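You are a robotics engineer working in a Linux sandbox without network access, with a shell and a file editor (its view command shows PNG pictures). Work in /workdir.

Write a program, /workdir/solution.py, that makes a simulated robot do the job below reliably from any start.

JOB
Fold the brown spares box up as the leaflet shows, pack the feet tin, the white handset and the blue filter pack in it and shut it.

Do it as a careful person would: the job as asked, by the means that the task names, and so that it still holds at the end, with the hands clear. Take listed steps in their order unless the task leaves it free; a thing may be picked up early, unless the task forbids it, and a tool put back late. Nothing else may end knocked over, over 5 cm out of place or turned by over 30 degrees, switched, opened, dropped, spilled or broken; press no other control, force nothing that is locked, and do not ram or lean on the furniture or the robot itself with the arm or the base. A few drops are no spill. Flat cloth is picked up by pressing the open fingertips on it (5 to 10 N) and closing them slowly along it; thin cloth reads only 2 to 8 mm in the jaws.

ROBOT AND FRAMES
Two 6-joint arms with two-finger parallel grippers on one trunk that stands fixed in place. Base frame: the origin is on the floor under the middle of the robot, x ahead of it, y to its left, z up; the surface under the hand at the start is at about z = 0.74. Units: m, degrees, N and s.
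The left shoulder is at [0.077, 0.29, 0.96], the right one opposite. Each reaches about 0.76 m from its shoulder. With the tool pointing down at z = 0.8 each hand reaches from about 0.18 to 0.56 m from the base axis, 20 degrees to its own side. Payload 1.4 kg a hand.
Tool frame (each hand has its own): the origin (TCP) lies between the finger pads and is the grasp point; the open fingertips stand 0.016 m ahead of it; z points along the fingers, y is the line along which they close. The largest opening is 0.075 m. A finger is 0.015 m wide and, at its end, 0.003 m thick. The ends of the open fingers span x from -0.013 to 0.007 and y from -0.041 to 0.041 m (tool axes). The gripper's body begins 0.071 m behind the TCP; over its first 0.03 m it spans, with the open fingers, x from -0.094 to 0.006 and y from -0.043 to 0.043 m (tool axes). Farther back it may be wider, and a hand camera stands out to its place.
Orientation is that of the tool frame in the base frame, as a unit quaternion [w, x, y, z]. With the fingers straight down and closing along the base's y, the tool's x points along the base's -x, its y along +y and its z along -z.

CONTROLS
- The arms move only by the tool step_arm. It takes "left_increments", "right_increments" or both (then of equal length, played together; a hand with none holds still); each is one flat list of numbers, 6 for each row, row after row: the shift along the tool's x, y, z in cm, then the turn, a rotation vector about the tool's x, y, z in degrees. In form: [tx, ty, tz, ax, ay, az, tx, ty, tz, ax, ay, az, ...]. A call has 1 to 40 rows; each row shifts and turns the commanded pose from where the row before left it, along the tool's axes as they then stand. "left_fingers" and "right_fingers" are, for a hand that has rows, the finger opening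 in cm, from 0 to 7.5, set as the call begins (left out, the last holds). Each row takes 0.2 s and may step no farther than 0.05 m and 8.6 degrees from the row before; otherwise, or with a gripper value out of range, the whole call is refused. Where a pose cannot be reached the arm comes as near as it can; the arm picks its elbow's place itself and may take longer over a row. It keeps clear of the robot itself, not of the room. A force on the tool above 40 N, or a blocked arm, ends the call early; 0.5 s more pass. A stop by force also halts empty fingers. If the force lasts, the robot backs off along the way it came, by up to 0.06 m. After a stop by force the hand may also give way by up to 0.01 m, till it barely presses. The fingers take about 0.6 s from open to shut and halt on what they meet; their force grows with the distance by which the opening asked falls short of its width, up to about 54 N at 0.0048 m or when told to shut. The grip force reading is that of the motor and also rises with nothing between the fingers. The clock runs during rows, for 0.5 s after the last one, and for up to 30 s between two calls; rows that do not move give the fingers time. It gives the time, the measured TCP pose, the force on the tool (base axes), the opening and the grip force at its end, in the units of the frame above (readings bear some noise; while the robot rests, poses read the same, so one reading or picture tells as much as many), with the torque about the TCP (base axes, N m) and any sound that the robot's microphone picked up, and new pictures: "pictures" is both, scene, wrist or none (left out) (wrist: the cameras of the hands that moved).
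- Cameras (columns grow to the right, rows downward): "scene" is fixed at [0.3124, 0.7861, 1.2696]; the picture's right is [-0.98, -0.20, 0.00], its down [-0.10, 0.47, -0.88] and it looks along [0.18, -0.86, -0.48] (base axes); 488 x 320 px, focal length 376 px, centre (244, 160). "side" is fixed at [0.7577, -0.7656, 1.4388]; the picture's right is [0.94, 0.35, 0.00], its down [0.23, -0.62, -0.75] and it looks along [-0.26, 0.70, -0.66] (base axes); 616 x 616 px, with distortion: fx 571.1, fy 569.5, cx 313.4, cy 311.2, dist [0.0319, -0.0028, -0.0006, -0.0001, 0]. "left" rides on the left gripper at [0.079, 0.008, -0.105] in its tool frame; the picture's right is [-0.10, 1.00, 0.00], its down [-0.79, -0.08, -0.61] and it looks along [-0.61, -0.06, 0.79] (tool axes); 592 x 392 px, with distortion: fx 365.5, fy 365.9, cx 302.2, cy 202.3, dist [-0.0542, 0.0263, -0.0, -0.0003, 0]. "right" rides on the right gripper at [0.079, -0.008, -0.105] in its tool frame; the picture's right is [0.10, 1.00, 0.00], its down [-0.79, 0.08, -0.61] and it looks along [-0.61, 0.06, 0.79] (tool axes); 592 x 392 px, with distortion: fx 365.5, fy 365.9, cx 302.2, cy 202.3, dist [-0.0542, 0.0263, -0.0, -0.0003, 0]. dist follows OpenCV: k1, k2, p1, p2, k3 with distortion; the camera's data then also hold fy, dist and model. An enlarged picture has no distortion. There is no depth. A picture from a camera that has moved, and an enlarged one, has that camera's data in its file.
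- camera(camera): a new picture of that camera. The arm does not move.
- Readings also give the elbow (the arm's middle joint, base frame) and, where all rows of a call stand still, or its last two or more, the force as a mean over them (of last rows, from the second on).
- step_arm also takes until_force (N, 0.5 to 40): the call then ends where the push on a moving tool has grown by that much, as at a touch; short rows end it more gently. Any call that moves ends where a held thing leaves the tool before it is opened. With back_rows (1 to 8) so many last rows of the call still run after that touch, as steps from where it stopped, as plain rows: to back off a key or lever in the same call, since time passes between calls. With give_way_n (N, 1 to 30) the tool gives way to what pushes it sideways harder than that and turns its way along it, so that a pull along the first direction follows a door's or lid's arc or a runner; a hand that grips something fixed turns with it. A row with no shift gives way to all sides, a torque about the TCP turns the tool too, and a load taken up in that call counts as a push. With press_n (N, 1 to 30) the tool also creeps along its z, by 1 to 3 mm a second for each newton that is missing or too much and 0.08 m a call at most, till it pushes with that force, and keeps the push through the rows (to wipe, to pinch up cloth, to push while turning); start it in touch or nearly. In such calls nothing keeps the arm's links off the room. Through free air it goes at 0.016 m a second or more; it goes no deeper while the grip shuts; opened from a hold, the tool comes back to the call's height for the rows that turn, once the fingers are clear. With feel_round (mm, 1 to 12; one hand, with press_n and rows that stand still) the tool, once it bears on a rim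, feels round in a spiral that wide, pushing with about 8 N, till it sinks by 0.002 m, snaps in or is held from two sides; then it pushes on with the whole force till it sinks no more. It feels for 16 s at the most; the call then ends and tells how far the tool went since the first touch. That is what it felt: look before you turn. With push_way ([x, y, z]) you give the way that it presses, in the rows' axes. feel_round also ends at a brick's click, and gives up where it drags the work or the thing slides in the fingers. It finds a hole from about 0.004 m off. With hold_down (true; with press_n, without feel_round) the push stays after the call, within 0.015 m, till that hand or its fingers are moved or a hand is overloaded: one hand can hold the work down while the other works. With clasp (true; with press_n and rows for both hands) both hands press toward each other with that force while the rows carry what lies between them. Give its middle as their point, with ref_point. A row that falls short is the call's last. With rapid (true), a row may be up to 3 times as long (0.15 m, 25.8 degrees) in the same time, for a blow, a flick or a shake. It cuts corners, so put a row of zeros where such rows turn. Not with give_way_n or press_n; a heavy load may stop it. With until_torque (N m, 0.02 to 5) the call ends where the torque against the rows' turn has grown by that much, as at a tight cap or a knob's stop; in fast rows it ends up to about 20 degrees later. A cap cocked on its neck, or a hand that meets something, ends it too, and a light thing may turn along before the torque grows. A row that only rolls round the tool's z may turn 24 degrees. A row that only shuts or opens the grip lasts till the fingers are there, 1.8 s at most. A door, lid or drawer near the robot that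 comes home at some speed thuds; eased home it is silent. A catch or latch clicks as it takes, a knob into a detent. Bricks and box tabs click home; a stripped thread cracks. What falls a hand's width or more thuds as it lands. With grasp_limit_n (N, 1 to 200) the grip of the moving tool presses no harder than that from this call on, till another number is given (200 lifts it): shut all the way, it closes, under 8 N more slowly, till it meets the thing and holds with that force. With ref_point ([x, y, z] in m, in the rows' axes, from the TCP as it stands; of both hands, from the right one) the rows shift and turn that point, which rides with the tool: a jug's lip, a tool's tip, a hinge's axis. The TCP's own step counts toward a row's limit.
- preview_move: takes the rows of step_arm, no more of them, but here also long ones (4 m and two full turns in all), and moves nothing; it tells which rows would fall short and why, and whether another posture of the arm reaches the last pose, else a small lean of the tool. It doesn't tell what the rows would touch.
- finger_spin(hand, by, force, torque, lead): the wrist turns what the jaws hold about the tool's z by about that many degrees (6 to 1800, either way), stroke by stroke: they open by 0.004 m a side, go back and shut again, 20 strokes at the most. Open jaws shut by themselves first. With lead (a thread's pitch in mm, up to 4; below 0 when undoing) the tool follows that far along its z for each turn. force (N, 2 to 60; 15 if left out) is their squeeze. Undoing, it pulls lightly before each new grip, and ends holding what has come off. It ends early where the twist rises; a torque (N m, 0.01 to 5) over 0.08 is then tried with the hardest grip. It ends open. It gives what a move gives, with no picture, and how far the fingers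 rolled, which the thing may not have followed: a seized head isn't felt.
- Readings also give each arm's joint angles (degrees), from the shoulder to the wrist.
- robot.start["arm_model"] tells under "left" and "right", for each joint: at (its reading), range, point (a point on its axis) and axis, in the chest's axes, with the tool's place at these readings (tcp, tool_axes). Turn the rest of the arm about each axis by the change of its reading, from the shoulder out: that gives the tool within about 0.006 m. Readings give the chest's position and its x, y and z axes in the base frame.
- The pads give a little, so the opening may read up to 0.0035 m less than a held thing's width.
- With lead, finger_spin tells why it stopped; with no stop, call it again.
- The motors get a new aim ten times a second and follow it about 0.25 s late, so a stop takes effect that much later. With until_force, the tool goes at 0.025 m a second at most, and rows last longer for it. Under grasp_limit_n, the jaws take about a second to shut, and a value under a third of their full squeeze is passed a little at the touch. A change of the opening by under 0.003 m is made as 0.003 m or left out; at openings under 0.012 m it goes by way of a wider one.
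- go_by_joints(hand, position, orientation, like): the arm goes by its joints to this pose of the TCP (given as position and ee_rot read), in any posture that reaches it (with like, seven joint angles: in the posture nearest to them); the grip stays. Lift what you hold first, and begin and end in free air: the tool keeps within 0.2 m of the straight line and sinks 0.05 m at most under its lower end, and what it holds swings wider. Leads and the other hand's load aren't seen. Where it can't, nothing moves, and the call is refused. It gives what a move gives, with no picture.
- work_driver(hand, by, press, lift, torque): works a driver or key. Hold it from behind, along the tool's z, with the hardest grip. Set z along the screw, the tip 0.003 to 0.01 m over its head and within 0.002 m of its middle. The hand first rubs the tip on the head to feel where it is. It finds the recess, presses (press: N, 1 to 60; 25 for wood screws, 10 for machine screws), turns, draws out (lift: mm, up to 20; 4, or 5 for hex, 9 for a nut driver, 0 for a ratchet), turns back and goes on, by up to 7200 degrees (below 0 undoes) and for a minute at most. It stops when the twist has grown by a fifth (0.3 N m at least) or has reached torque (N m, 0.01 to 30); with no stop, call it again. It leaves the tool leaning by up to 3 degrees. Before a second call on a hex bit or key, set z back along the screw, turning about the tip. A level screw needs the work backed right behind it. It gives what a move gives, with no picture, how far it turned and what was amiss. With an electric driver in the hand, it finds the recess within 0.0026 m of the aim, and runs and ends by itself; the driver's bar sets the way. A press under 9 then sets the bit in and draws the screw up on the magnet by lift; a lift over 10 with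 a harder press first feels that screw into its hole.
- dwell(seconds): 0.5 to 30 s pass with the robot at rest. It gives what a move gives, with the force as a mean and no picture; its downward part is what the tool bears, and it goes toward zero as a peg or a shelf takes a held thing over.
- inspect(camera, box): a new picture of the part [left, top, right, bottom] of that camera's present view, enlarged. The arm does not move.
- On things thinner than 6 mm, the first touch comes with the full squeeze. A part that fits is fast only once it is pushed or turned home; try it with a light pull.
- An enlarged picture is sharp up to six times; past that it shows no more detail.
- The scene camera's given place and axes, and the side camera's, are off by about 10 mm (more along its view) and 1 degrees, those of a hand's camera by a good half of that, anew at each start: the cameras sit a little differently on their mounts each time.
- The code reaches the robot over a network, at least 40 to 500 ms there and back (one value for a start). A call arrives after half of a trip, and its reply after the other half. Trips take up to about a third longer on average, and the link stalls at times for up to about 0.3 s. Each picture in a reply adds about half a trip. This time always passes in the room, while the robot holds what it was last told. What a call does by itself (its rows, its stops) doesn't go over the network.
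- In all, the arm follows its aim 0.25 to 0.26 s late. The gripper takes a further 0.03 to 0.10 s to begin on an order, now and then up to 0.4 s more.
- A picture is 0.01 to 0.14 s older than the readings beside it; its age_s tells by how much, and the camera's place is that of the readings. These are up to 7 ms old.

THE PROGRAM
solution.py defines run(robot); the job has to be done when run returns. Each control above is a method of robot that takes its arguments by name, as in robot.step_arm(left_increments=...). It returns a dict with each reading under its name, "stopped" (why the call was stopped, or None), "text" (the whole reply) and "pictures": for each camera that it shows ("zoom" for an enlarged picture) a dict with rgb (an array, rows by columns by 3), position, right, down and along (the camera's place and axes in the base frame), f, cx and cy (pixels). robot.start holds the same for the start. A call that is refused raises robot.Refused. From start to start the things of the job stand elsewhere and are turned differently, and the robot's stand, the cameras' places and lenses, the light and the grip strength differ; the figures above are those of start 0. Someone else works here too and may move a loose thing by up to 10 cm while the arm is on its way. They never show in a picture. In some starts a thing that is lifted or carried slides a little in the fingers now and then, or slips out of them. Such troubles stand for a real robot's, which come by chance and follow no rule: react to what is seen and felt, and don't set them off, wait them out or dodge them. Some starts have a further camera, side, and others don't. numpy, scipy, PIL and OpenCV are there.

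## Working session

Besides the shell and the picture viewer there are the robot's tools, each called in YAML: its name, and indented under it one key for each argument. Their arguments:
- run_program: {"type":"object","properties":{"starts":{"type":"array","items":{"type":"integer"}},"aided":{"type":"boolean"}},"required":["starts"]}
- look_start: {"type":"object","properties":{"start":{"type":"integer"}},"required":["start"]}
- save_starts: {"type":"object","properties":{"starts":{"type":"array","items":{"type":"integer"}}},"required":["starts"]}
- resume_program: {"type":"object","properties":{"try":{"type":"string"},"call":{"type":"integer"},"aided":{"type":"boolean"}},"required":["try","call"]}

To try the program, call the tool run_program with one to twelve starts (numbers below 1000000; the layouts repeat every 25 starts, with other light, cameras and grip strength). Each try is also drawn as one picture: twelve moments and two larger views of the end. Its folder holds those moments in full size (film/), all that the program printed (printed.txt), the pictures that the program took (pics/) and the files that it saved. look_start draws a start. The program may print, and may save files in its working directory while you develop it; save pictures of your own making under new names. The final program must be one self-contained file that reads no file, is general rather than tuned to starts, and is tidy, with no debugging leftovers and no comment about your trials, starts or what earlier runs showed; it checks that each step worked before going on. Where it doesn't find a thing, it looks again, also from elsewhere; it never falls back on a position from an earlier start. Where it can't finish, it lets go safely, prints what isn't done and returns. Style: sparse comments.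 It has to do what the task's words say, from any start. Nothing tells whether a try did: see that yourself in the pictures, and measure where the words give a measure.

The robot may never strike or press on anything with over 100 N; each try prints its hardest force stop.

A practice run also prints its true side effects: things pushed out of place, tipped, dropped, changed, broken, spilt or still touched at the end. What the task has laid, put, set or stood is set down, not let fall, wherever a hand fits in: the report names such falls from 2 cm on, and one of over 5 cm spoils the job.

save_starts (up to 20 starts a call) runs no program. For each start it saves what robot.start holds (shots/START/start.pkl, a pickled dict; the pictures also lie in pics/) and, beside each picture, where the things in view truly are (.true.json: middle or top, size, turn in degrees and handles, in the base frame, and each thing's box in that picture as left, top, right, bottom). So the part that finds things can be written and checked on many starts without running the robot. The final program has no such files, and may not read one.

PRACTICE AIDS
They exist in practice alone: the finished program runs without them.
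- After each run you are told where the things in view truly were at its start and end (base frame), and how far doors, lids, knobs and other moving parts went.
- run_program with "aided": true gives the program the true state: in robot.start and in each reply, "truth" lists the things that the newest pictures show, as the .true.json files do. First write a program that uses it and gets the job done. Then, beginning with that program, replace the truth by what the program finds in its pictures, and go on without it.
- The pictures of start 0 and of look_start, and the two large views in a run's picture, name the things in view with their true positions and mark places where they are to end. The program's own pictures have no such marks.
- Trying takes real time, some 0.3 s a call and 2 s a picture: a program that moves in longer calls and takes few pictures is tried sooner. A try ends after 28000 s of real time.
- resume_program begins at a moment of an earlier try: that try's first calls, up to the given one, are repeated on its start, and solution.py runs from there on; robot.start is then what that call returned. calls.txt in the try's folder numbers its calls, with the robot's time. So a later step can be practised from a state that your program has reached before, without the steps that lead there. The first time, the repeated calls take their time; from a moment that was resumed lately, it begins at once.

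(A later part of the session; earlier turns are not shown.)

run_program:
  starts: [27,52,77,102,85,70,95,110]
  aided: true

```text
start 27: the program ran to its end; ended at 274 s after 108 calls; force stops 0; side effects: ft tee was pushed out of place; picture: runs/067_start27/film.png
truly, at the start (base frame, m): brown spares box middle [0.486, -0.096, 0.743], turned -153.0 degrees; feet tin middle [0.347, 0.265, 0.752], turned -26.0 degrees; brown spares box inside top [0.487, -0.098, 0.744], turned -153.0 degrees; white handset middle [0.562, 0.229, 0.748], turned -47.0 degrees; blue filter pack middle [0.683, -0.515, 0.75], turned -149.0 degrees; brown spares box right side middle [0.389, -0.146, 0.742], turned to 0.1 degrees (shut 90.0, open 0.0); brown spares box inner wall middle [0.413, 0.047, 0.742], turned to -0.0 degrees (shut 90.0, open 0.0); brown spares box wall top middle [0.424, 0.024, 0.743], turned to -0.0 degrees (shut 90.0, open 0.0); brown spares box right front ear middle [0.338, -0.046, 0.742], turned to 0.1 degrees (shut 90.0, open 0.0); brown spares box right back ear middle [0.438, -0.243, 0.742], turned to -0.0 degrees (shut 90.0, open 0.0); brown spares box front wall middle [0.436, 0.001, 0.743], turned to -0.0 degrees (shut 90.0, open 0.0); brown spares box back wall middle [0.536, -0.194, 0.743], turned to 0.0 degrees (shut 90.0, open 0.0); brown spares box left front ear middle [0.532, 0.053, 0.744], turned to -0.0 degrees (shut 90.0, open 0.0); brown spares box right lid wing middle [0.496, -0.334, 0.742], turned to -0.0 degrees (shut 90.0, open 0.0); brown spares box left side middle [0.583, -0.047, 0.744], turned to 0.0 degrees (shut 90.0, open 0.0); brown spares box lid middle [0.583, -0.286, 0.743], turned to -0.3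 degrees (shut 90.0, open 0.0)
truly, at the end (base frame, m): brown spares box middle [0.391, -0.025, 0.742], turned -174.0 degrees; feet tin middle [0.347, 0.265, 0.752], turned -26.0 degrees; brown spares box inside top [0.391, -0.027, 0.743], turned -174.0 degrees; white handset middle [0.562, 0.229, 0.748], turned -47.0 degrees; blue filter pack middle [0.683, -0.515, 0.75], turned -149.0 degrees; brown spares box left lid wing middle [0.511, -0.23, 0.742], turned to 1.4 degrees (shut 90.0, open 0.0); brown spares box lid middle [0.412, -0.237, 0.741], turned to 0.0 degrees (shut 90.0, open 0.0); brown spares box lid flap middle [0.422, -0.336, 0.742], turned to 0.2 degrees (shut 90.0, open 0.0); brown spares box left back ear middle [0.51, -0.122, 0.742], turned to 1.1 degrees (shut 90.0, open 0.0); brown spares box back wall middle [0.402, -0.134, 0.742], turned to -0.0 degrees (shut 90.0, open 0.0); brown spares box right lid wing middle [0.313, -0.25, 0.742], turned to 0.4 degrees (shut 90.0, open 0.0); orange t-shirt middle [0.705, -0.222, 0.761], its own corners (two of the hem, then the upper outer ends) [[0.586, -0.28, 0.742], [0.73, -0.243, 0.741], [0.831, -0.256, 0.741], [0.598, -0.118, 0.741]], the middle of its top edge [0.78, -0.151, 0.745], 32% lying open; brown spares box right back ear middle [0.293, -0.144, 0.742], turned to 0.1 degrees (shut 90.0, open 0.0); brown spares box inner wall middle [0.375, 0.135, 0.742], turned to 0.0 degrees (shut 90.0, open 0.0); folded orange t-shirt middle [0.433, -0.508, 0.771], turned -89.0 degrees; brown spares box left side middle [0.5, -0.014, 0.742], turned to 0.9 degrees (shut 90.0, open 0.0)
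truly, parts that move: brown spares box right side turns from 90 (shut) to 0 (open) degrees: 0.1 at the start, 0.1 to 0.4 on the way, 0.4 at the end; brown spares box inner wall turns from 90 (shut) to 0 (open) degrees: -0 at the start, -0 to -0 on the way, 0 at the end; brown spares box wall top turns from 90 (shut) to 0 (open) degrees: -0 at the start, -0 to 0.1 on the way, 0.1 at the end; brown spares box right front ear turns from 90 (shut) to 0 (open) degrees: 0.1 at the start, 0.1 to 0.9 on the way, 0.9 at the end; brown spares box right back ear turns from 90 (shut) to 0 (open) degrees: -0 at the start, -0 to 0.1 on the way, 0.1 at the end; brown spares box front wall turns from 90 (shut) to 0 (open) degrees: -0 at the start, -0 to 1 on the way, 0 at the end; brown spares box back wall turns from 90 (shut) to 0 (open) degrees: 0 at the start, -1.2 to 4.4 on the way, -0 at the end; brown spares box left front ear turns from 90 (shut) to 0 (open) degrees: -0 at the start, -0 to 0.7 on the way, 0.7 at the end

start 52: the program ran to its end; ended at 410 s after 178 calls; force stops 1, the hardest at 40 N; side effects: ft tee was pushed out of place; picture: runs/067_start52/film.png
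truly, at the start (base frame, m): brown spares box middle [0.486, -0.096, 0.743], turned -153.0 degrees; feet tin middle [0.347, 0.265, 0.752], turned -26.0 degrees; brown spares box inside top [0.487, -0.098, 0.744], turned -153.0 degrees; white handset middle [0.562, 0.229, 0.748], turned -47.0 degrees; blue filter pack middle [0.683, -0.515, 0.75], turned -149.0 degrees; brown spares box inner wall middle [0.413, 0.047, 0.742], turned to -0.0 degrees (shut 90.0, open 0.0); brown spares box wall top middle [0.424, 0.024, 0.743], turned to -0.0 degrees (shut 90.0, open 0.0); brown spares box right front ear middle [0.338, -0.046, 0.742], turned to 0.1 degrees (shut 90.0, open 0.0); brown spares box front wall middle [0.436, 0.001, 0.743], turned to -0.0 degrees (shut 90.0, open 0.0); brown spares box right side middle [0.389, -0.146, 0.742], turned to 0.1 degrees (shut 90.0, open 0.0); brown spares box left front ear middle [0.532, 0.053, 0.744], turned to -0.0 degrees (shut 90.0, open 0.0); brown spares box right back ear middle [0.438, -0.243, 0.742], turned to -0.0 degrees (shut 90.0, open 0.0); brown spares box back wall middle [0.536, -0.194, 0.743], turned to 0.0 degrees (shut 90.0, open 0.0); brown spares box left side middle [0.583, -0.047, 0.744], turned to 0.0 degrees (shut 90.0, open 0.0); brown spares box right lid wing middle [0.496, -0.334, 0.742], turned to -0.0 degrees (shut 90.0, open 0.0); brown spares box lid middle [0.583, -0.286, 0.743], turned to -0.3 degrees (shut 90.0, open 0.0)
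truly, at the end (base frame, m): brown spares box middle [0.377, -0.036, 0.741], turned 169.0 degrees; feet tin middle [0.347, 0.265, 0.752], turned -26.0 degrees; brown spares box inside top [0.376, -0.037, 0.743], turned 169.0 degrees; white handset middle [0.562, 0.229, 0.748], turned -47.0 degrees; blue filter pack middle [0.683, -0.515, 0.75], turned -149.0 degrees; brown spares box left back ear middle [0.464, -0.162, 0.742], turned to 1.3 degrees (shut 90.0, open 0.0); brown spares box back wall middle [0.357, -0.143, 0.742], turned to 0.1 degrees (shut 90.0, open 0.0); brown spares box left lid wing middle [0.435, -0.266, 0.742], turned to 1.2 degrees (shut 90.0, open 0.0); brown spares box left side middle [0.484, -0.056, 0.742], turned to 0.2 degrees (shut 90.0, open 0.0); brown spares box lid middle [0.338, -0.245, 0.742], turned to -0.1 degrees (shut 90.0, open 0.0); brown spares box right back ear middle [0.25, -0.122, 0.742], turned to 0.1 degrees (shut 90.0, open 0.0); brown spares box right lid wing middle [0.239, -0.23, 0.742], turned to 0.5 degrees (shut 90.0, open 0.0); brown spares box right side middle [0.269, -0.016, 0.742], turned to 1.4 degrees (shut 90.0, open 0.0); brown spares box lid flap middle [0.319, -0.343, 0.742], turned to 0.2 degrees (shut 90.0, open 0.0); orange t-shirt middle [0.642, -0.174, 0.76], its own corners (two of the hem, then the upper outer ends) [[0.559, -0.264, 0.742], [0.667, -0.169, 0.741], [0.779, -0.192, 0.741], [0.541, -0.14, 0.741]], the middle of its top edge [0.722, -0.101, 0.745], 28% lying open; brown spares box front wall middle [0.397, 0.072, 0.742], turned to 0.4 degrees (shut 90.0, open 0.0)
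truly, parts that move: brown spares box inner wall turns from 90 (shut) to 0 (open) degrees: -0 at the start, -0 to -0 on the way, -0 at the end; brown spares box wall top turns from 90 (shut) to 0 (open) degrees: -0 at the start, -0 to -0 on the way, -0 at the end; brown spares box right front ear turns from 90 (shut) to 0 (open) degrees: 0.1 at the start, 0.1 to 1.2 on the way, 0.9 at the end; brown spares box front wall turns from 90 (shut) to 0 (open) degrees: -0 at the start, -0 to 1 on the way, 0.4 at the end; brown spares box right side turns from 90 (shut) to 0 (open) degrees: 0.1 at the start, 0.1 to 1.4 on the way, 1.4 at the end; brown spares box left front ear turns from 90 (shut) to 0 (open) degrees: -0 at the start, -0 to 0.7 on the way, 0.3 at the end; brown spares box right back ear turns from 90 (shut) to 0 (open) degrees: -0 at the start, -0 to 0.1 on the way, 0.1 at the end; brown spares box back wall turns from 90 (shut) to 0 (open) degrees: 0 at the start, -1.3 to 1.7 on the way, 0.1 at the end

start 77: the program ran to its end; ended at 416 s after 174 calls; force stops 1, the hardest at 40 N; side effects: ft tee was pushed out of place; picture: runs/067_start77/film.png
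truly, at the start (base frame, m): brown spares box middle [0.486, -0.096, 0.743], turned -153.0 degrees; feet tin middle [0.347, 0.265, 0.752], turned -26.0 degrees; brown spares box inside top [0.487, -0.098, 0.744], turned -153.0 degrees; white handset middle [0.562, 0.229, 0.748], turned -47.0 degrees; blue filter pack middle [0.683, -0.515, 0.75], turned -149.0 degrees; brown spares box inner wall middle [0.413, 0.047, 0.742], turned to -0.0 degrees (shut 90.0, open 0.0); brown spares box wall top middle [0.424, 0.024, 0.743], turned to -0.0 degrees (shut 90.0, open 0.0); brown spares box right front ear middle [0.338, -0.046, 0.742], turned to 0.1 degrees (shut 90.0, open 0.0); brown spares box front wall middle [0.436, 0.001, 0.743], turned to -0.0 degrees (shut 90.0, open 0.0); brown spares box right side middle [0.389, -0.146, 0.742], turned to 0.1 degrees (shut 90.0, open 0.0); brown spares box left front ear middle [0.532, 0.053, 0.744], turned to -0.0 degrees (shut 90.0, open 0.0); brown spares box right back ear middle [0.438, -0.243, 0.742], turned to -0.0 degrees (shut 90.0, open 0.0); brown spares box back wall middle [0.536, -0.194, 0.743], turned to 0.0 degrees (shut 90.0, open 0.0); brown spares box left side middle [0.583, -0.047, 0.744], turned to 0.0 degrees (shut 90.0, open 0.0); brown spares box right lid wing middle [0.496, -0.334, 0.742], turned to -0.0 degrees (shut 90.0, open 0.0); brown spares box lid middle [0.583, -0.286, 0.743], turned to -0.3 degrees (shut 90.0, open 0.0)
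truly, at the end (base frame, m): brown spares box middle [0.41, -0.072, 0.742], turned 171.0 degrees; feet tin middle [0.347, 0.265, 0.752], turned -26.0 degrees; brown spares box inside top [0.41, -0.074, 0.743], turned 171.0 degrees; white handset middle [0.562, 0.229, 0.748], turned -47.0 degrees; blue filter pack middle [0.683, -0.515, 0.75], turned -149.0 degrees; brown spares box back wall middle [0.394, -0.18, 0.742], turned to 0.0 degrees (shut 90.0, open 0.0); brown spares box left back ear middle [0.501, -0.196, 0.742], turned to -0.1 degrees (shut 90.0, open 0.0); brown spares box left lid wing middle [0.475, -0.301, 0.742], turned to 1.1 degrees (shut 90.0, open 0.0); brown spares box lid middle [0.378, -0.283, 0.742], turned to -0.0 degrees (shut 90.0, open 0.0); brown spares box left side middle [0.518, -0.089, 0.742], turned to 1.0 degrees (shut 90.0, open 0.0); brown spares box right back ear middle [0.286, -0.163, 0.742], turned to 0.1 degrees (shut 90.0, open 0.0); brown spares box right lid wing middle [0.279, -0.271, 0.742], turned to 0.4 degrees (shut 90.0, open 0.0); brown spares box right side middle [0.303, -0.055, 0.742], turned to 0.0 degrees (shut 90.0, open 0.0); brown spares box lid flap middle [0.362, -0.381, 0.742], turned to 0.1 degrees (shut 90.0, open 0.0); orange t-shirt middle [0.684, -0.213, 0.762], its own corners (two of the hem, then the upper outer ends) [[0.601, -0.271, 0.741], [0.698, -0.205, 0.741], [0.808, -0.221, 0.741], [0.573, -0.214, 0.744]], the middle of its top edge [0.748, -0.128, 0.747], 26% lying open; brown spares box front wall middle [0.427, 0.036, 0.742], turned to 0.3 degrees (shut 90.0, open 0.0)
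truly, parts that move: brown spares box inner wall turns from 90 (shut) to 0 (open) degrees: -0 at the start, -0.1 to -0 on the way, -0.1 at the end; brown spares box wall top turns from 90 (shut) to 0 (open) degrees: -0 at the start, -0 to 0.5 on the way, 0.3 at the end; brown spares box right front ear turns from 90 (shut) to 0 (open) degrees: 0.1 at the start, 0.1 to 1.4 on the way, 0.7 at the end; brown spares box front wall turns from 90 (shut) to 0 (open) degrees: -0 at the start, -0 to 1.2 on the way, 0.3 at the end; brown spares box right side turns from 90 (shut) to 0 (open) degrees: 0.1 at the start, 0 to 0.8 on the way, 0 at the end; brown spares box left front ear turns from 90 (shut) to 0 (open) degrees: -0 at the start, -0 to 1.2 on the way, 0.5 at the end; brown spares box right back ear turns from 90 (shut) to 0 (open) degrees: -0 at the start, -0 to 0.1 on the way, 0.1 at the end; brown spares box back wall turns from 90 (shut) to 0 (open) degrees: 0 at the start, -1.5 to 1 on the way, 0 at the end

start 102: the program ran to its end; ended at 488 s after 222 calls; force stops 0; side effects: ft tee was pushed out of place; picture: runs/067_start102/film.png
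truly, at the start (base frame, m): brown spares box middle [0.486, -0.096, 0.743], turned -153.0 degrees; feet tin middle [0.347, 0.265, 0.752], turned -26.0 degrees; brown spares box inside top [0.487, -0.098, 0.744], turned -153.0 degrees; white handset middle [0.562, 0.229, 0.748], turned -47.0 degrees; blue filter pack middle [0.683, -0.515, 0.75], turned -149.0 degrees; brown spares box inner wall middle [0.413, 0.047, 0.742], turned to -0.0 degrees (shut 90.0, open 0.0); brown spares box wall top middle [0.424, 0.024, 0.743], turned to -0.0 degrees (shut 90.0, open 0.0); brown spares box right side middle [0.389, -0.146, 0.742], turned to 0.1 degrees (shut 90.0, open 0.0); brown spares box right front ear middle [0.338, -0.046, 0.742], turned to 0.1 degrees (shut 90.0, open 0.0); brown spares box front wall middle [0.436, 0.001, 0.743], turned to -0.0 degrees (shut 90.0, open 0.0); brown spares box right back ear middle [0.438, -0.243, 0.742], turned to -0.0 degrees (shut 90.0, open 0.0); brown spares box left front ear middle [0.532, 0.053, 0.744], turned to -0.0 degrees (shut 90.0, open 0.0); brown spares box back wall middle [0.536, -0.194, 0.743], turned to 0.0 degrees (shut 90.0, open 0.0); brown spares box right lid wing middle [0.496, -0.334, 0.742], turned to -0.0 degrees (shut 90.0, open 0.0); brown spares box left side middle [0.583, -0.047, 0.744], turned to 0.0 degrees (shut 90.0, open 0.0); brown spares box lid middle [0.583, -0.286, 0.743], turned to -0.3 degrees (shut 90.0, open 0.0)
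truly, at the end (base frame, m): brown spares box middle [0.421, -0.075, 0.742], turned 168.0 degrees; feet tin middle [0.347, 0.265, 0.752], turned -26.0 degrees; brown spares box inside top [0.421, -0.077, 0.743], turned 168.0 degrees; white handset middle [0.562, 0.229, 0.748], turned -47.0 degrees; blue filter pack middle [0.683, -0.515, 0.75], turned -149.0 degrees; brown spares box back wall middle [0.398, -0.182, 0.742], turned to -0.0 degrees (shut 90.0, open 0.0); brown spares box left back ear middle [0.505, -0.204, 0.743], turned to -0.3 degrees (shut 90.0, open 0.0); brown spares box lid middle [0.376, -0.284, 0.741], turned to 0.0 degrees (shut 90.0, open 0.0); brown spares box left side middle [0.528, -0.098, 0.743], turned to 3.8 degrees (shut 90.0, open 0.0); brown spares box right back ear middle [0.292, -0.159, 0.742], turned to 0.1 degrees (shut 90.0, open 0.0); brown spares box left lid wing middle [0.473, -0.307, 0.742], turned to 1.1 degrees (shut 90.0, open 0.0); brown spares box right side middle [0.314, -0.052, 0.742], turned to 0.7 degrees (shut 90.0, open 0.0); brown spares box right lid wing middle [0.279, -0.266, 0.742], turned to 1.3 degrees (shut 90.0, open 0.0); orange t-shirt middle [0.635, -0.184, 0.762], its own corners (two of the hem, then the upper outer ends) [[0.551, -0.232, 0.742], [0.653, -0.177, 0.742], [0.767, -0.195, 0.744], [0.553, -0.184, 0.744]], the middle of its top edge [0.701, -0.103, 0.746], 25% lying open; brown spares box front wall middle [0.444, 0.032, 0.742], turned to 0.8 degrees (shut 90.0, open 0.0); brown spares box lid flap middle [0.356, -0.381, 0.742], turned to 0.9 degrees (shut 90.0, open 0.0)
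truly, parts that move: brown spares box inner wall turns from 90 (shut) to 0 (open) degrees: -0 at the start, -0 to -0 on the way, 0 at the end; brown spares box wall top turns from 90 (shut) to 0 (open) degrees: -0 at the start, -0 to 0.1 on the way, 0.1 at the end; brown spares box right side turns from 90 (shut) to 0 (open) degrees: 0.1 at the start, 0.1 to 12.4 on the way, 0.7 at the end; brown spares box right front ear turns from 90 (shut) to 0 (open) degrees: 0.1 at the start, 0.1 to 4.5 on the way, 0.9 at the end; brown spares box front wall turns from 90 (shut) to 0 (open) degrees: -0 at the start, -0 to 4.4 on the way, 0.8 at the end; brown spares box right back ear turns from 90 (shut) to 0 (open) degrees: -0 at the start, -0 to 0.1 on the way, 0.1 at the end; brown spares box left front ear turns from 90 (shut) to 0 (open) degrees: -0 at the start, -0 to 0.8 on the way, 0.1 at the end; brown spares box back wall turns from 90 (shut) to 0 (open) degrees: 0 at the start, -2.1 to 3.2 on the way, -0 at the end

start 85: the program ran to its end; ended at 2149 s after 977 calls; force stops 1, the hardest at 40 N; side effects: none; picture: runs/067_start85/film.png
truly, at the start (base frame, m): brown spares box middle [0.336, -0.061, 0.742], turned 8.0 degrees; feet tin middle [0.223, 0.36, 0.752], turned -129.0 degrees; brown spares box inside top [0.336, -0.06, 0.744], turned 8.0 degrees; white handset middle [0.418, 0.329, 0.748], turned 151.0 degrees; blue filter pack middle [0.644, -0.32, 0.75], turned 79.0 degrees; brown spares box lid middle [0.307, 0.15, 0.742], turned to -0.0 degrees (shut 90.0, open 0.0); brown spares box front wall middle [0.351, -0.17, 0.742], turned to -0.0 degrees (shut 90.0, open 0.0); brown spares box right lid wing middle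 [0.405, 0.167, 0.743], turned to -0.0 degrees (shut 90.0, open 0.0); brown spares box lid flap middle [0.293, 0.248, 0.742], turned to -0.0 degrees (shut 90.0, open 0.0); brown spares box wall top middle [0.355, -0.195, 0.742], turned to -0.0 degrees (shut 90.0, open 0.0); brown spares box left side middle [0.228, -0.076, 0.742], turned to 0.0 degrees (shut 90.0, open 0.0); brown spares box left front ear middle [0.244, -0.187, 0.742], turned to -0.0 degrees (shut 90.0, open 0.0); brown spares box inner wall middle [0.358, -0.22, 0.742], turned to -0.0 degrees (shut 90.0, open 0.0); brown spares box right side middle [0.444, -0.046, 0.743], turned to 0.0 degrees (shut 90.0, open 0.0); brown spares box back wall middle [0.321, 0.047, 0.742], turned to -0.0 degrees (shut 90.0, open 0.0); brown spares box right front ear middle [0.46, -0.157, 0.743], turned to -0.0 degrees (shut 90.0, open 0.0)
truly, at the end (base frame, m): brown spares box middle [0.394, -0.081, 0.741], turned 3.0 degrees; feet tin middle [0.422, -0.107, 0.755], turned 36.0 degrees; brown spares box inside top [0.394, -0.08, 0.743], turned 3.0 degrees; blue filter pack middle [0.353, -0.107, 0.753], turned -176.0 degrees; brown spares box wall top middle [0.399, -0.165, 0.787], turned to 88.0 degrees (shut 90.0, open 0.0); folded orange t-shirt middle [0.283, -0.408, 0.771], turned -89.0 degrees; brown spares box left front ear middle [0.341, -0.168, 0.764], turned to 89.6 degrees (shut 90.0, open 0.0); brown spares box front wall middle [0.399, -0.168, 0.764], turned to 89.3 degrees (shut 90.0, open 0.0); brown spares box lid flap middle [0.398, -0.156, 0.769], turned to 86.8 degrees (shut 90.0, open 0.0); brown spares box inner wall middle [0.399, -0.161, 0.765], turned to 91.1 degrees (shut 90.0,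 open 0.0); folded orange t-shirt middle [0.281, -0.405, 0.75], turned -91.0 degrees; brown spares box right front ear middle [0.457, -0.161, 0.764], turned to 89.6 degrees (shut 90.0, open 0.0); brown spares box lid middle [0.393, -0.074, 0.787], turned to 92.6 degrees (shut 90.0, open 0.0); brown spares box left lid wing middle [0.311, -0.082, 0.769], turned to 87.5 degrees (shut 90.0, open 0.0); brown spares box left side middle [0.307, -0.086, 0.764], turned to 89.1 degrees (shut 90.0, open 0.0); brown spares box back wall middle [0.389, 0.006, 0.764], turned to 87.1 degrees (shut 90.0, open 0.0)
truly, parts that move: brown spares box lid turns from 90 (shut) to 0 (open) degrees: -0 at the start, -0.3 to 92.6 on the way, 92.6 at the end; brown spares box front wall turns from 90 (shut) to 0 (open) degrees: -0 at the start, -2.1 to 90.7 on the way, 89.3 at the end; brown spares box right lid wing turns from 90 (shut) to 0 (open) degrees: -0 at the start, -0 to 166 on the way, 90.1 at the end; brown spares box lid flap turns from 90 (shut) to 0 (open) degrees: -0 at the start, -0 to 112.3 on the way, 86.8 at the end; brown spares box wall top turns from 90 (shut) to 0 (open) degrees: -0 at the start, -0 to 97.5 on the way, 88 at the end; brown spares box left side turns from 90 (shut) to 0 (open) degrees: 0 at the start, 0 to 146.3 on the way, 89.1 at the end; brown spares box left front ear turns from 90 (shut) to 0 (open) degrees: -0 at the start, -20.9 to 172 on the way, 89.6 at the end; brown spares box inner wall turns from 90 (shut) to 0 (open) degrees: -0 at the start, -0 to 107.9 on the way, 91.1 at the end

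start 70: the program ran to its end; ended at 2040 s after 981 calls; force stops 1, the hardest at 40 N; side effects: none; picture: runs/067_start70/film.png
truly, at the start (base frame, m): brown spares box middle [0.316, -0.091, 0.742], turned 16.0 degrees; feet tin middle [0.254, 0.312, 0.752], turned 23.0 degrees; brown spares box inside top [0.316, -0.089, 0.743], turned 16.0 degrees; white handset middle [0.418, 0.247, 0.748], turned -100.0 degrees; blue filter pack middle [0.63, -0.354, 0.75], turned 41.0 degrees; brown spares box right lid wing middle [0.353, 0.144, 0.742], turned to -0.0 degrees (shut 90.0, open 0.0); brown spares box lid middle [0.258, 0.114, 0.742], turned to 0.0 degrees (shut 90.0, open 0.0); brown spares box front wall middle [0.346, -0.196, 0.742], turned to -0.0 degrees (shut 90.0, open 0.0); brown spares box left side middle [0.211, -0.121, 0.742], turned to 0.0 degrees (shut 90.0, open 0.0); brown spares box right back ear middle [0.392, 0.043, 0.742], turned to 0.0 degrees (shut 90.0, open 0.0); brown spares box wall top middle [0.353, -0.221, 0.742], turned to -0.0 degrees (shut 90.0, open 0.0); brown spares box back wall middle [0.287, 0.014, 0.742], turned to 0.0 degrees (shut 90.0, open 0.0); brown spares box left front ear middle [0.242, -0.228, 0.742], turned to -0.0 degrees (shut 90.0, open 0.0); brown spares box lid flap middle [0.231, 0.21, 0.742], turned to -0.0 degrees (shut 90.0, open 0.0); brown spares box inner wall middle [0.36, -0.246, 0.742], turned to -0.0 degrees (shut 90.0, open 0.0); brown spares box right side middle [0.421, -0.061, 0.742], turned to 0.0 degrees (shut 90.0, open 0.0)
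truly, at the end (base frame, m): brown spares box middle [0.374, -0.11, 0.741], turned 0.0 degrees; feet tin middle [0.4, -0.135, 0.755], turned -177.0 degrees; brown spares box inside top [0.374, -0.109, 0.743], turned 0.0 degrees; white handset middle [0.369, -0.07, 0.751], turned -90.0 degrees; blue filter pack middle [0.333, -0.139, 0.753], turned -180.0 degrees; brown spares box wall top middle [0.373, -0.194, 0.787], turned to 89.5 degrees (shut 90.0, open 0.0); brown spares box front wall middle [0.373, -0.197, 0.764], turned to 89.3 degrees (shut 90.0, open 0.0); brown spares box left front ear middle [0.315, -0.193, 0.764], turned to 89.6 degrees (shut 90.0, open 0.0); brown spares box lid flap middle [0.374, -0.186, 0.769], turned to 86.8 degrees (shut 90.0, open 0.0); brown spares box inner wall middle [0.374, -0.19, 0.764], turned to 89.6 degrees (shut 90.0, open 0.0); brown spares box right front ear middle [0.432, -0.194, 0.764], turned to 89.6 degrees (shut 90.0, open 0.0); folded orange t-shirt middle [0.283, -0.508, 0.771], turned -89.0 degrees; folded orange t-shirt middle [0.281, -0.505, 0.75], turned -91.0 degrees; brown spares box lid middle [0.374, -0.103, 0.787], turned to 92.7 degrees (shut 90.0, open 0.0); brown spares box left lid wing middle [0.291, -0.106, 0.769], turned to 87.5 degrees (shut 90.0, open 0.0); brown spares box left side middle [0.287, -0.11, 0.764], turned to 89.1 degrees (shut 90.0, open 0.0)
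truly, parts that move: brown spares box right lid wing turns from 90 (shut) to 0 (open) degrees: -0 at the start, -0 to 159.1 on the way, 87.5 at the end; brown spares box lid turns from 90 (shut) to 0 (open) degrees: 0 at the start, -0.4 to 92.7 on the way, 92.7 at the end; brown spares box front wall turns from 90 (shut) to 0 (open) degrees: -0 at the start, -0.4 to 90.6 on the way, 89.3 at the end; brown spares box left side turns from 90 (shut) to 0 (open) degrees: 0 at the start, 0 to 149.8 on the way, 89.1 at the end; brown spares box right back ear turns from 90 (shut) to 0 (open) degrees: 0 at the start, -26.8 to 171.9 on the way, 89.3 at the end; brown spares box wall top turns from 90 (shut) to 0 (open) degrees: -0 at the start, -0 to 98.1 on the way, 89.5 at the end; brown spares box back wall turns from 90 (shut) to 0 (open) degrees: 0 at the start, -0.1 to 90.6 on the way, 87.1 at the end; brown spares box left front ear turns from 90 (shut) to 0 (open) degrees: -0 at the start, -30.4 to 172 on the way, 89.6 at the end

start 95: the program ran to its end; ended at 1762 s after 895 calls; force stops 0; side effects: none; picture: runs/067_start95/film.png
truly, at the start (base frame, m): brown spares box middle [0.316, -0.091, 0.742], turned 16.0 degrees; feet tin middle [0.254, 0.312, 0.752], turned 23.0 degrees; brown spares box inside top [0.316, -0.089, 0.743], turned 16.0 degrees; white handset middle [0.418, 0.247, 0.748], turned -100.0 degrees; blue filter pack middle [0.63, -0.354, 0.75], turned 41.0 degrees; brown spares box right lid wing middle [0.353, 0.144, 0.742], turned to -0.0 degrees (shut 90.0, open 0.0); brown spares box front wall middle [0.346, -0.196, 0.742], turned to -0.0 degrees (shut 90.0, open 0.0); brown spares box left side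 middle [0.211, -0.121, 0.742], turned to 0.0 degrees (shut 90.0, open 0.0); brown spares box wall top middle [0.353, -0.221, 0.742], turned to -0.0 degrees (shut 90.0, open 0.0); brown spares box lid middle [0.258, 0.114, 0.742], turned to 0.0 degrees (shut 90.0, open 0.0); brown spares box right side middle [0.421, -0.061, 0.742], turned to 0.0 degrees (shut 90.0, open 0.0); brown spares box back wall middle [0.287, 0.014, 0.742], turned to 0.0 degrees (shut 90.0, open 0.0); brown spares box left front ear middle [0.242, -0.228, 0.742], turned to -0.0 degrees (shut 90.0, open 0.0); brown spares box right back ear middle [0.392, 0.043, 0.742], turned to 0.0 degrees (shut 90.0, open 0.0); brown spares box lid flap middle [0.231, 0.21, 0.742], turned to -0.0 degrees (shut 90.0, open 0.0); brown spares box inner wall middle [0.36, -0.246, 0.742], turned to -0.0 degrees (shut 90.0, open 0.0)
truly, at the end (base frame, m): brown spares box middle [0.393, -0.116, 0.741], turned 1.0 degrees; feet tin middle [0.421, -0.139, 0.755], turned -127.0 degrees; brown spares box inside top [0.393, -0.114, 0.743], turned 1.0 degrees; white handset middle [0.389, -0.074, 0.751], turned -90.0 degrees; brown spares box wall top middle [0.393, -0.2, 0.787], turned to 89.6 degrees (shut 90.0, open 0.0); brown spares box left front ear middle [0.335, -0.2, 0.764], turned to 89.6 degrees (shut 90.0, open 0.0); brown spares box front wall middle [0.393, -0.203, 0.764], turned to 89.3 degrees (shut 90.0, open 0.0); brown spares box lid flap middle [0.393, -0.191, 0.769], turned to 86.8 degrees (shut 90.0, open 0.0); brown spares box inner wall middle [0.393, -0.196, 0.764], turned to 89.5 degrees (shut 90.0, open 0.0); brown spares box right front ear middle [0.452, -0.199, 0.764], turned to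 89.6 degrees (shut 90.0, open 0.0); folded orange t-shirt middle [0.283, -0.508, 0.771], turned -89.0 degrees; brown spares box lid middle [0.392, -0.109, 0.787], turned to 92.6 degrees (shut 90.0, open 0.0); brown spares box left lid wing middle [0.31, -0.113, 0.769], turned to 87.5 degrees (shut 90.0, open 0.0); brown spares box left side middle [0.306, -0.117, 0.764], turned to 89.1 degrees (shut 90.0, open 0.0); folded orange t-shirt middle [0.281, -0.505, 0.75], turned -91.0 degrees; brown spares box right lid wing middle [0.475, -0.111, 0.769], turned to 87.5 degrees (shut 90.0, open 0.0)
truly, parts that move: brown spares box right lid wing turns from 90 (shut) to 0 (open) degrees: -0 at the start, -0 to 164.3 on the way, 87.5 at the end; brown spares box front wall turns from 90 (shut) to 0 (open) degrees: -0 at the start, -0.1 to 90.4 on the way, 89.3 at the end; brown spares box left side turns from 90 (shut) to 0 (open) degrees: 0 at the start, 0 to 153.2 on the way, 89.1 at the end; brown spares box wall top turns from 90 (shut) to 0 (open) degrees: -0 at the start, -0 to 98.1 on the way, 89.6 at the end; brown spares box lid turns from 90 (shut) to 0 (open) degrees: 0 at the start, -0.4 to 92.6 on the way, 92.6 at the end; brown spares box right side turns from 90 (shut) to 0 (open) degrees: 0 at the start, 0 to 153 on the way, 89.1 at the end; brown spares box back wall turns from 90 (shut) to 0 (open) degrees: 0 at the start, -0.1 to 90.6 on the way, 87.1 at the end; brown spares box left front ear turns from 90 (shut) to 0 (open) degrees: -0 at the start, -42.5 to 172 on the way, 89.6 at the end

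start 110: the program ran to its end; ended at 1768 s after 888 calls; force stops 1, the hardest at 40 N; side effects: none; picture: runs/067_start110/film.png
truly, at the start (base frame, m): brown spares box middle [0.336, -0.061, 0.742], turned 8.0 degrees; feet tin middle [0.223, 0.359, 0.752], turned -129.0 degrees; brown spares box inside top [0.336, -0.06, 0.744], turned 8.0 degrees; white handset middle [0.418, 0.329, 0.748], turned 151.0 degrees; blue filter pack middle [0.644, -0.32, 0.75], turned 79.0 degrees; brown spares box right lid wing middle [0.405, 0.166, 0.743], turned to -0.0 degrees (shut 90.0, open 0.0); brown spares box lid middle [0.307, 0.15, 0.742], turned to -0.0 degrees (shut 90.0, open 0.0); brown spares box front wall middle [0.351, -0.17, 0.742], turned to -0.0 degrees (shut 90.0, open 0.0); brown spares box left side middle [0.228, -0.076, 0.742], turned to 0.0 degrees (shut 90.0, open 0.0); brown spares box wall top middle [0.355, -0.195, 0.742], turned to -0.0 degrees (shut 90.0, open 0.0); brown spares box lid flap middle [0.293, 0.248, 0.742], turned to -0.0 degrees (shut 90.0, open 0.0); brown spares box right side middle [0.444, -0.046, 0.743], turned to 0.0 degrees (shut 90.0, open 0.0); brown spares box left front ear middle [0.244, -0.187, 0.742], turned to -0.0 degrees (shut 90.0, open 0.0); brown spares box back wall middle [0.321, 0.047, 0.742], turned to -0.0 degrees (shut 90.0, open 0.0); brown spares box right back ear middle [0.429, 0.061, 0.743], turned to -0.0 degrees (shut 90.0, open 0.0); brown spares box inner wall middle [0.358, -0.221, 0.742], turned to -0.0 degrees (shut 90.0, open 0.0)
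truly, at the end (base frame, m): brown spares box middle [0.402, -0.093, 0.741], turned 1.0 degrees; feet tin middle [0.427, -0.117, 0.755], turned 37.0 degrees; brown spares box inside top [0.402, -0.091, 0.743], turned 1.0 degrees; white handset middle [0.4, -0.049, 0.751], turned 90.0 degrees; blue filter pack middle [0.359, -0.12, 0.753], turned -179.0 degrees; brown spares box wall top middle [0.402, -0.176, 0.787], turned to 88.8 degrees (shut 90.0, open 0.0); brown spares box left front ear middle [0.344, -0.176, 0.764], turned to 89.6 degrees (shut 90.0, open 0.0); brown spares box front wall middle [0.402, -0.179, 0.764], turned to 89.3 degrees (shut 90.0, open 0.0); brown spares box lid flap middle [0.402, -0.168, 0.769], turned to 86.8 degrees (shut 90.0, open 0.0); brown spares box inner wall middle [0.402, -0.172, 0.765], turned to 90.3 degrees (shut 90.0, open 0.0); folded orange t-shirt middle [0.283, -0.408, 0.771], turned -89.0 degrees; brown spares box right front ear middle [0.461, -0.175, 0.764], turned to 89.6 degrees (shut 90.0, open 0.0); folded orange t-shirt middle [0.281, -0.405, 0.75], turned -91.0 degrees; brown spares box lid middle [0.402, -0.085, 0.787], turned to 92.6 degrees (shut 90.0, open 0.0); brown spares box left lid wing middle [0.319, -0.089, 0.769], turned to 88.4 degrees (shut 90.0, open 0.0); brown spares box left side middle [0.315, -0.093, 0.764], turned to 89.1 degrees (shut 90.0, open 0.0)
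truly, parts that move: brown spares box right lid wing turns from 90 (shut) to 0 (open) degrees: -0 at the start, -0 to 161.3 on the way, 87.5 at the end; brown spares box lid turns from 90 (shut) to 0 (open) degrees: -0 at the start, -0.5 to 92.6 on the way, 92.6 at the end; brown spares box front wall turns from 90 (shut) to 0 (open) degrees: -0 at the start, -0.1 to 90.9 on the way, 89.3 at the end; brown spares box left side turns from 90 (shut) to 0 (open) degrees: 0 at the start, 0 to 146.4 on the way, 89.1 at the end; brown spares box wall top turns from 90 (shut) to 0 (open) degrees: -0 at the start, -0 to 97.5 on the way, 88.8 at the end; brown spares box lid flap turns from 90 (shut) to 0 (open) degrees: -0 at the start, -0 to 113.3 on the way, 86.8 at the end; brown spares box right side turns from 90 (shut) to 0 (open) degrees: 0 at the start, 0 to 144.4 on the way, 89.1 at the end; brown spares box left front ear turns from 90 (shut) to 0 (open) degrees: -0 at the start, -21.2 to 172 on the way, 89.6 at the end
```

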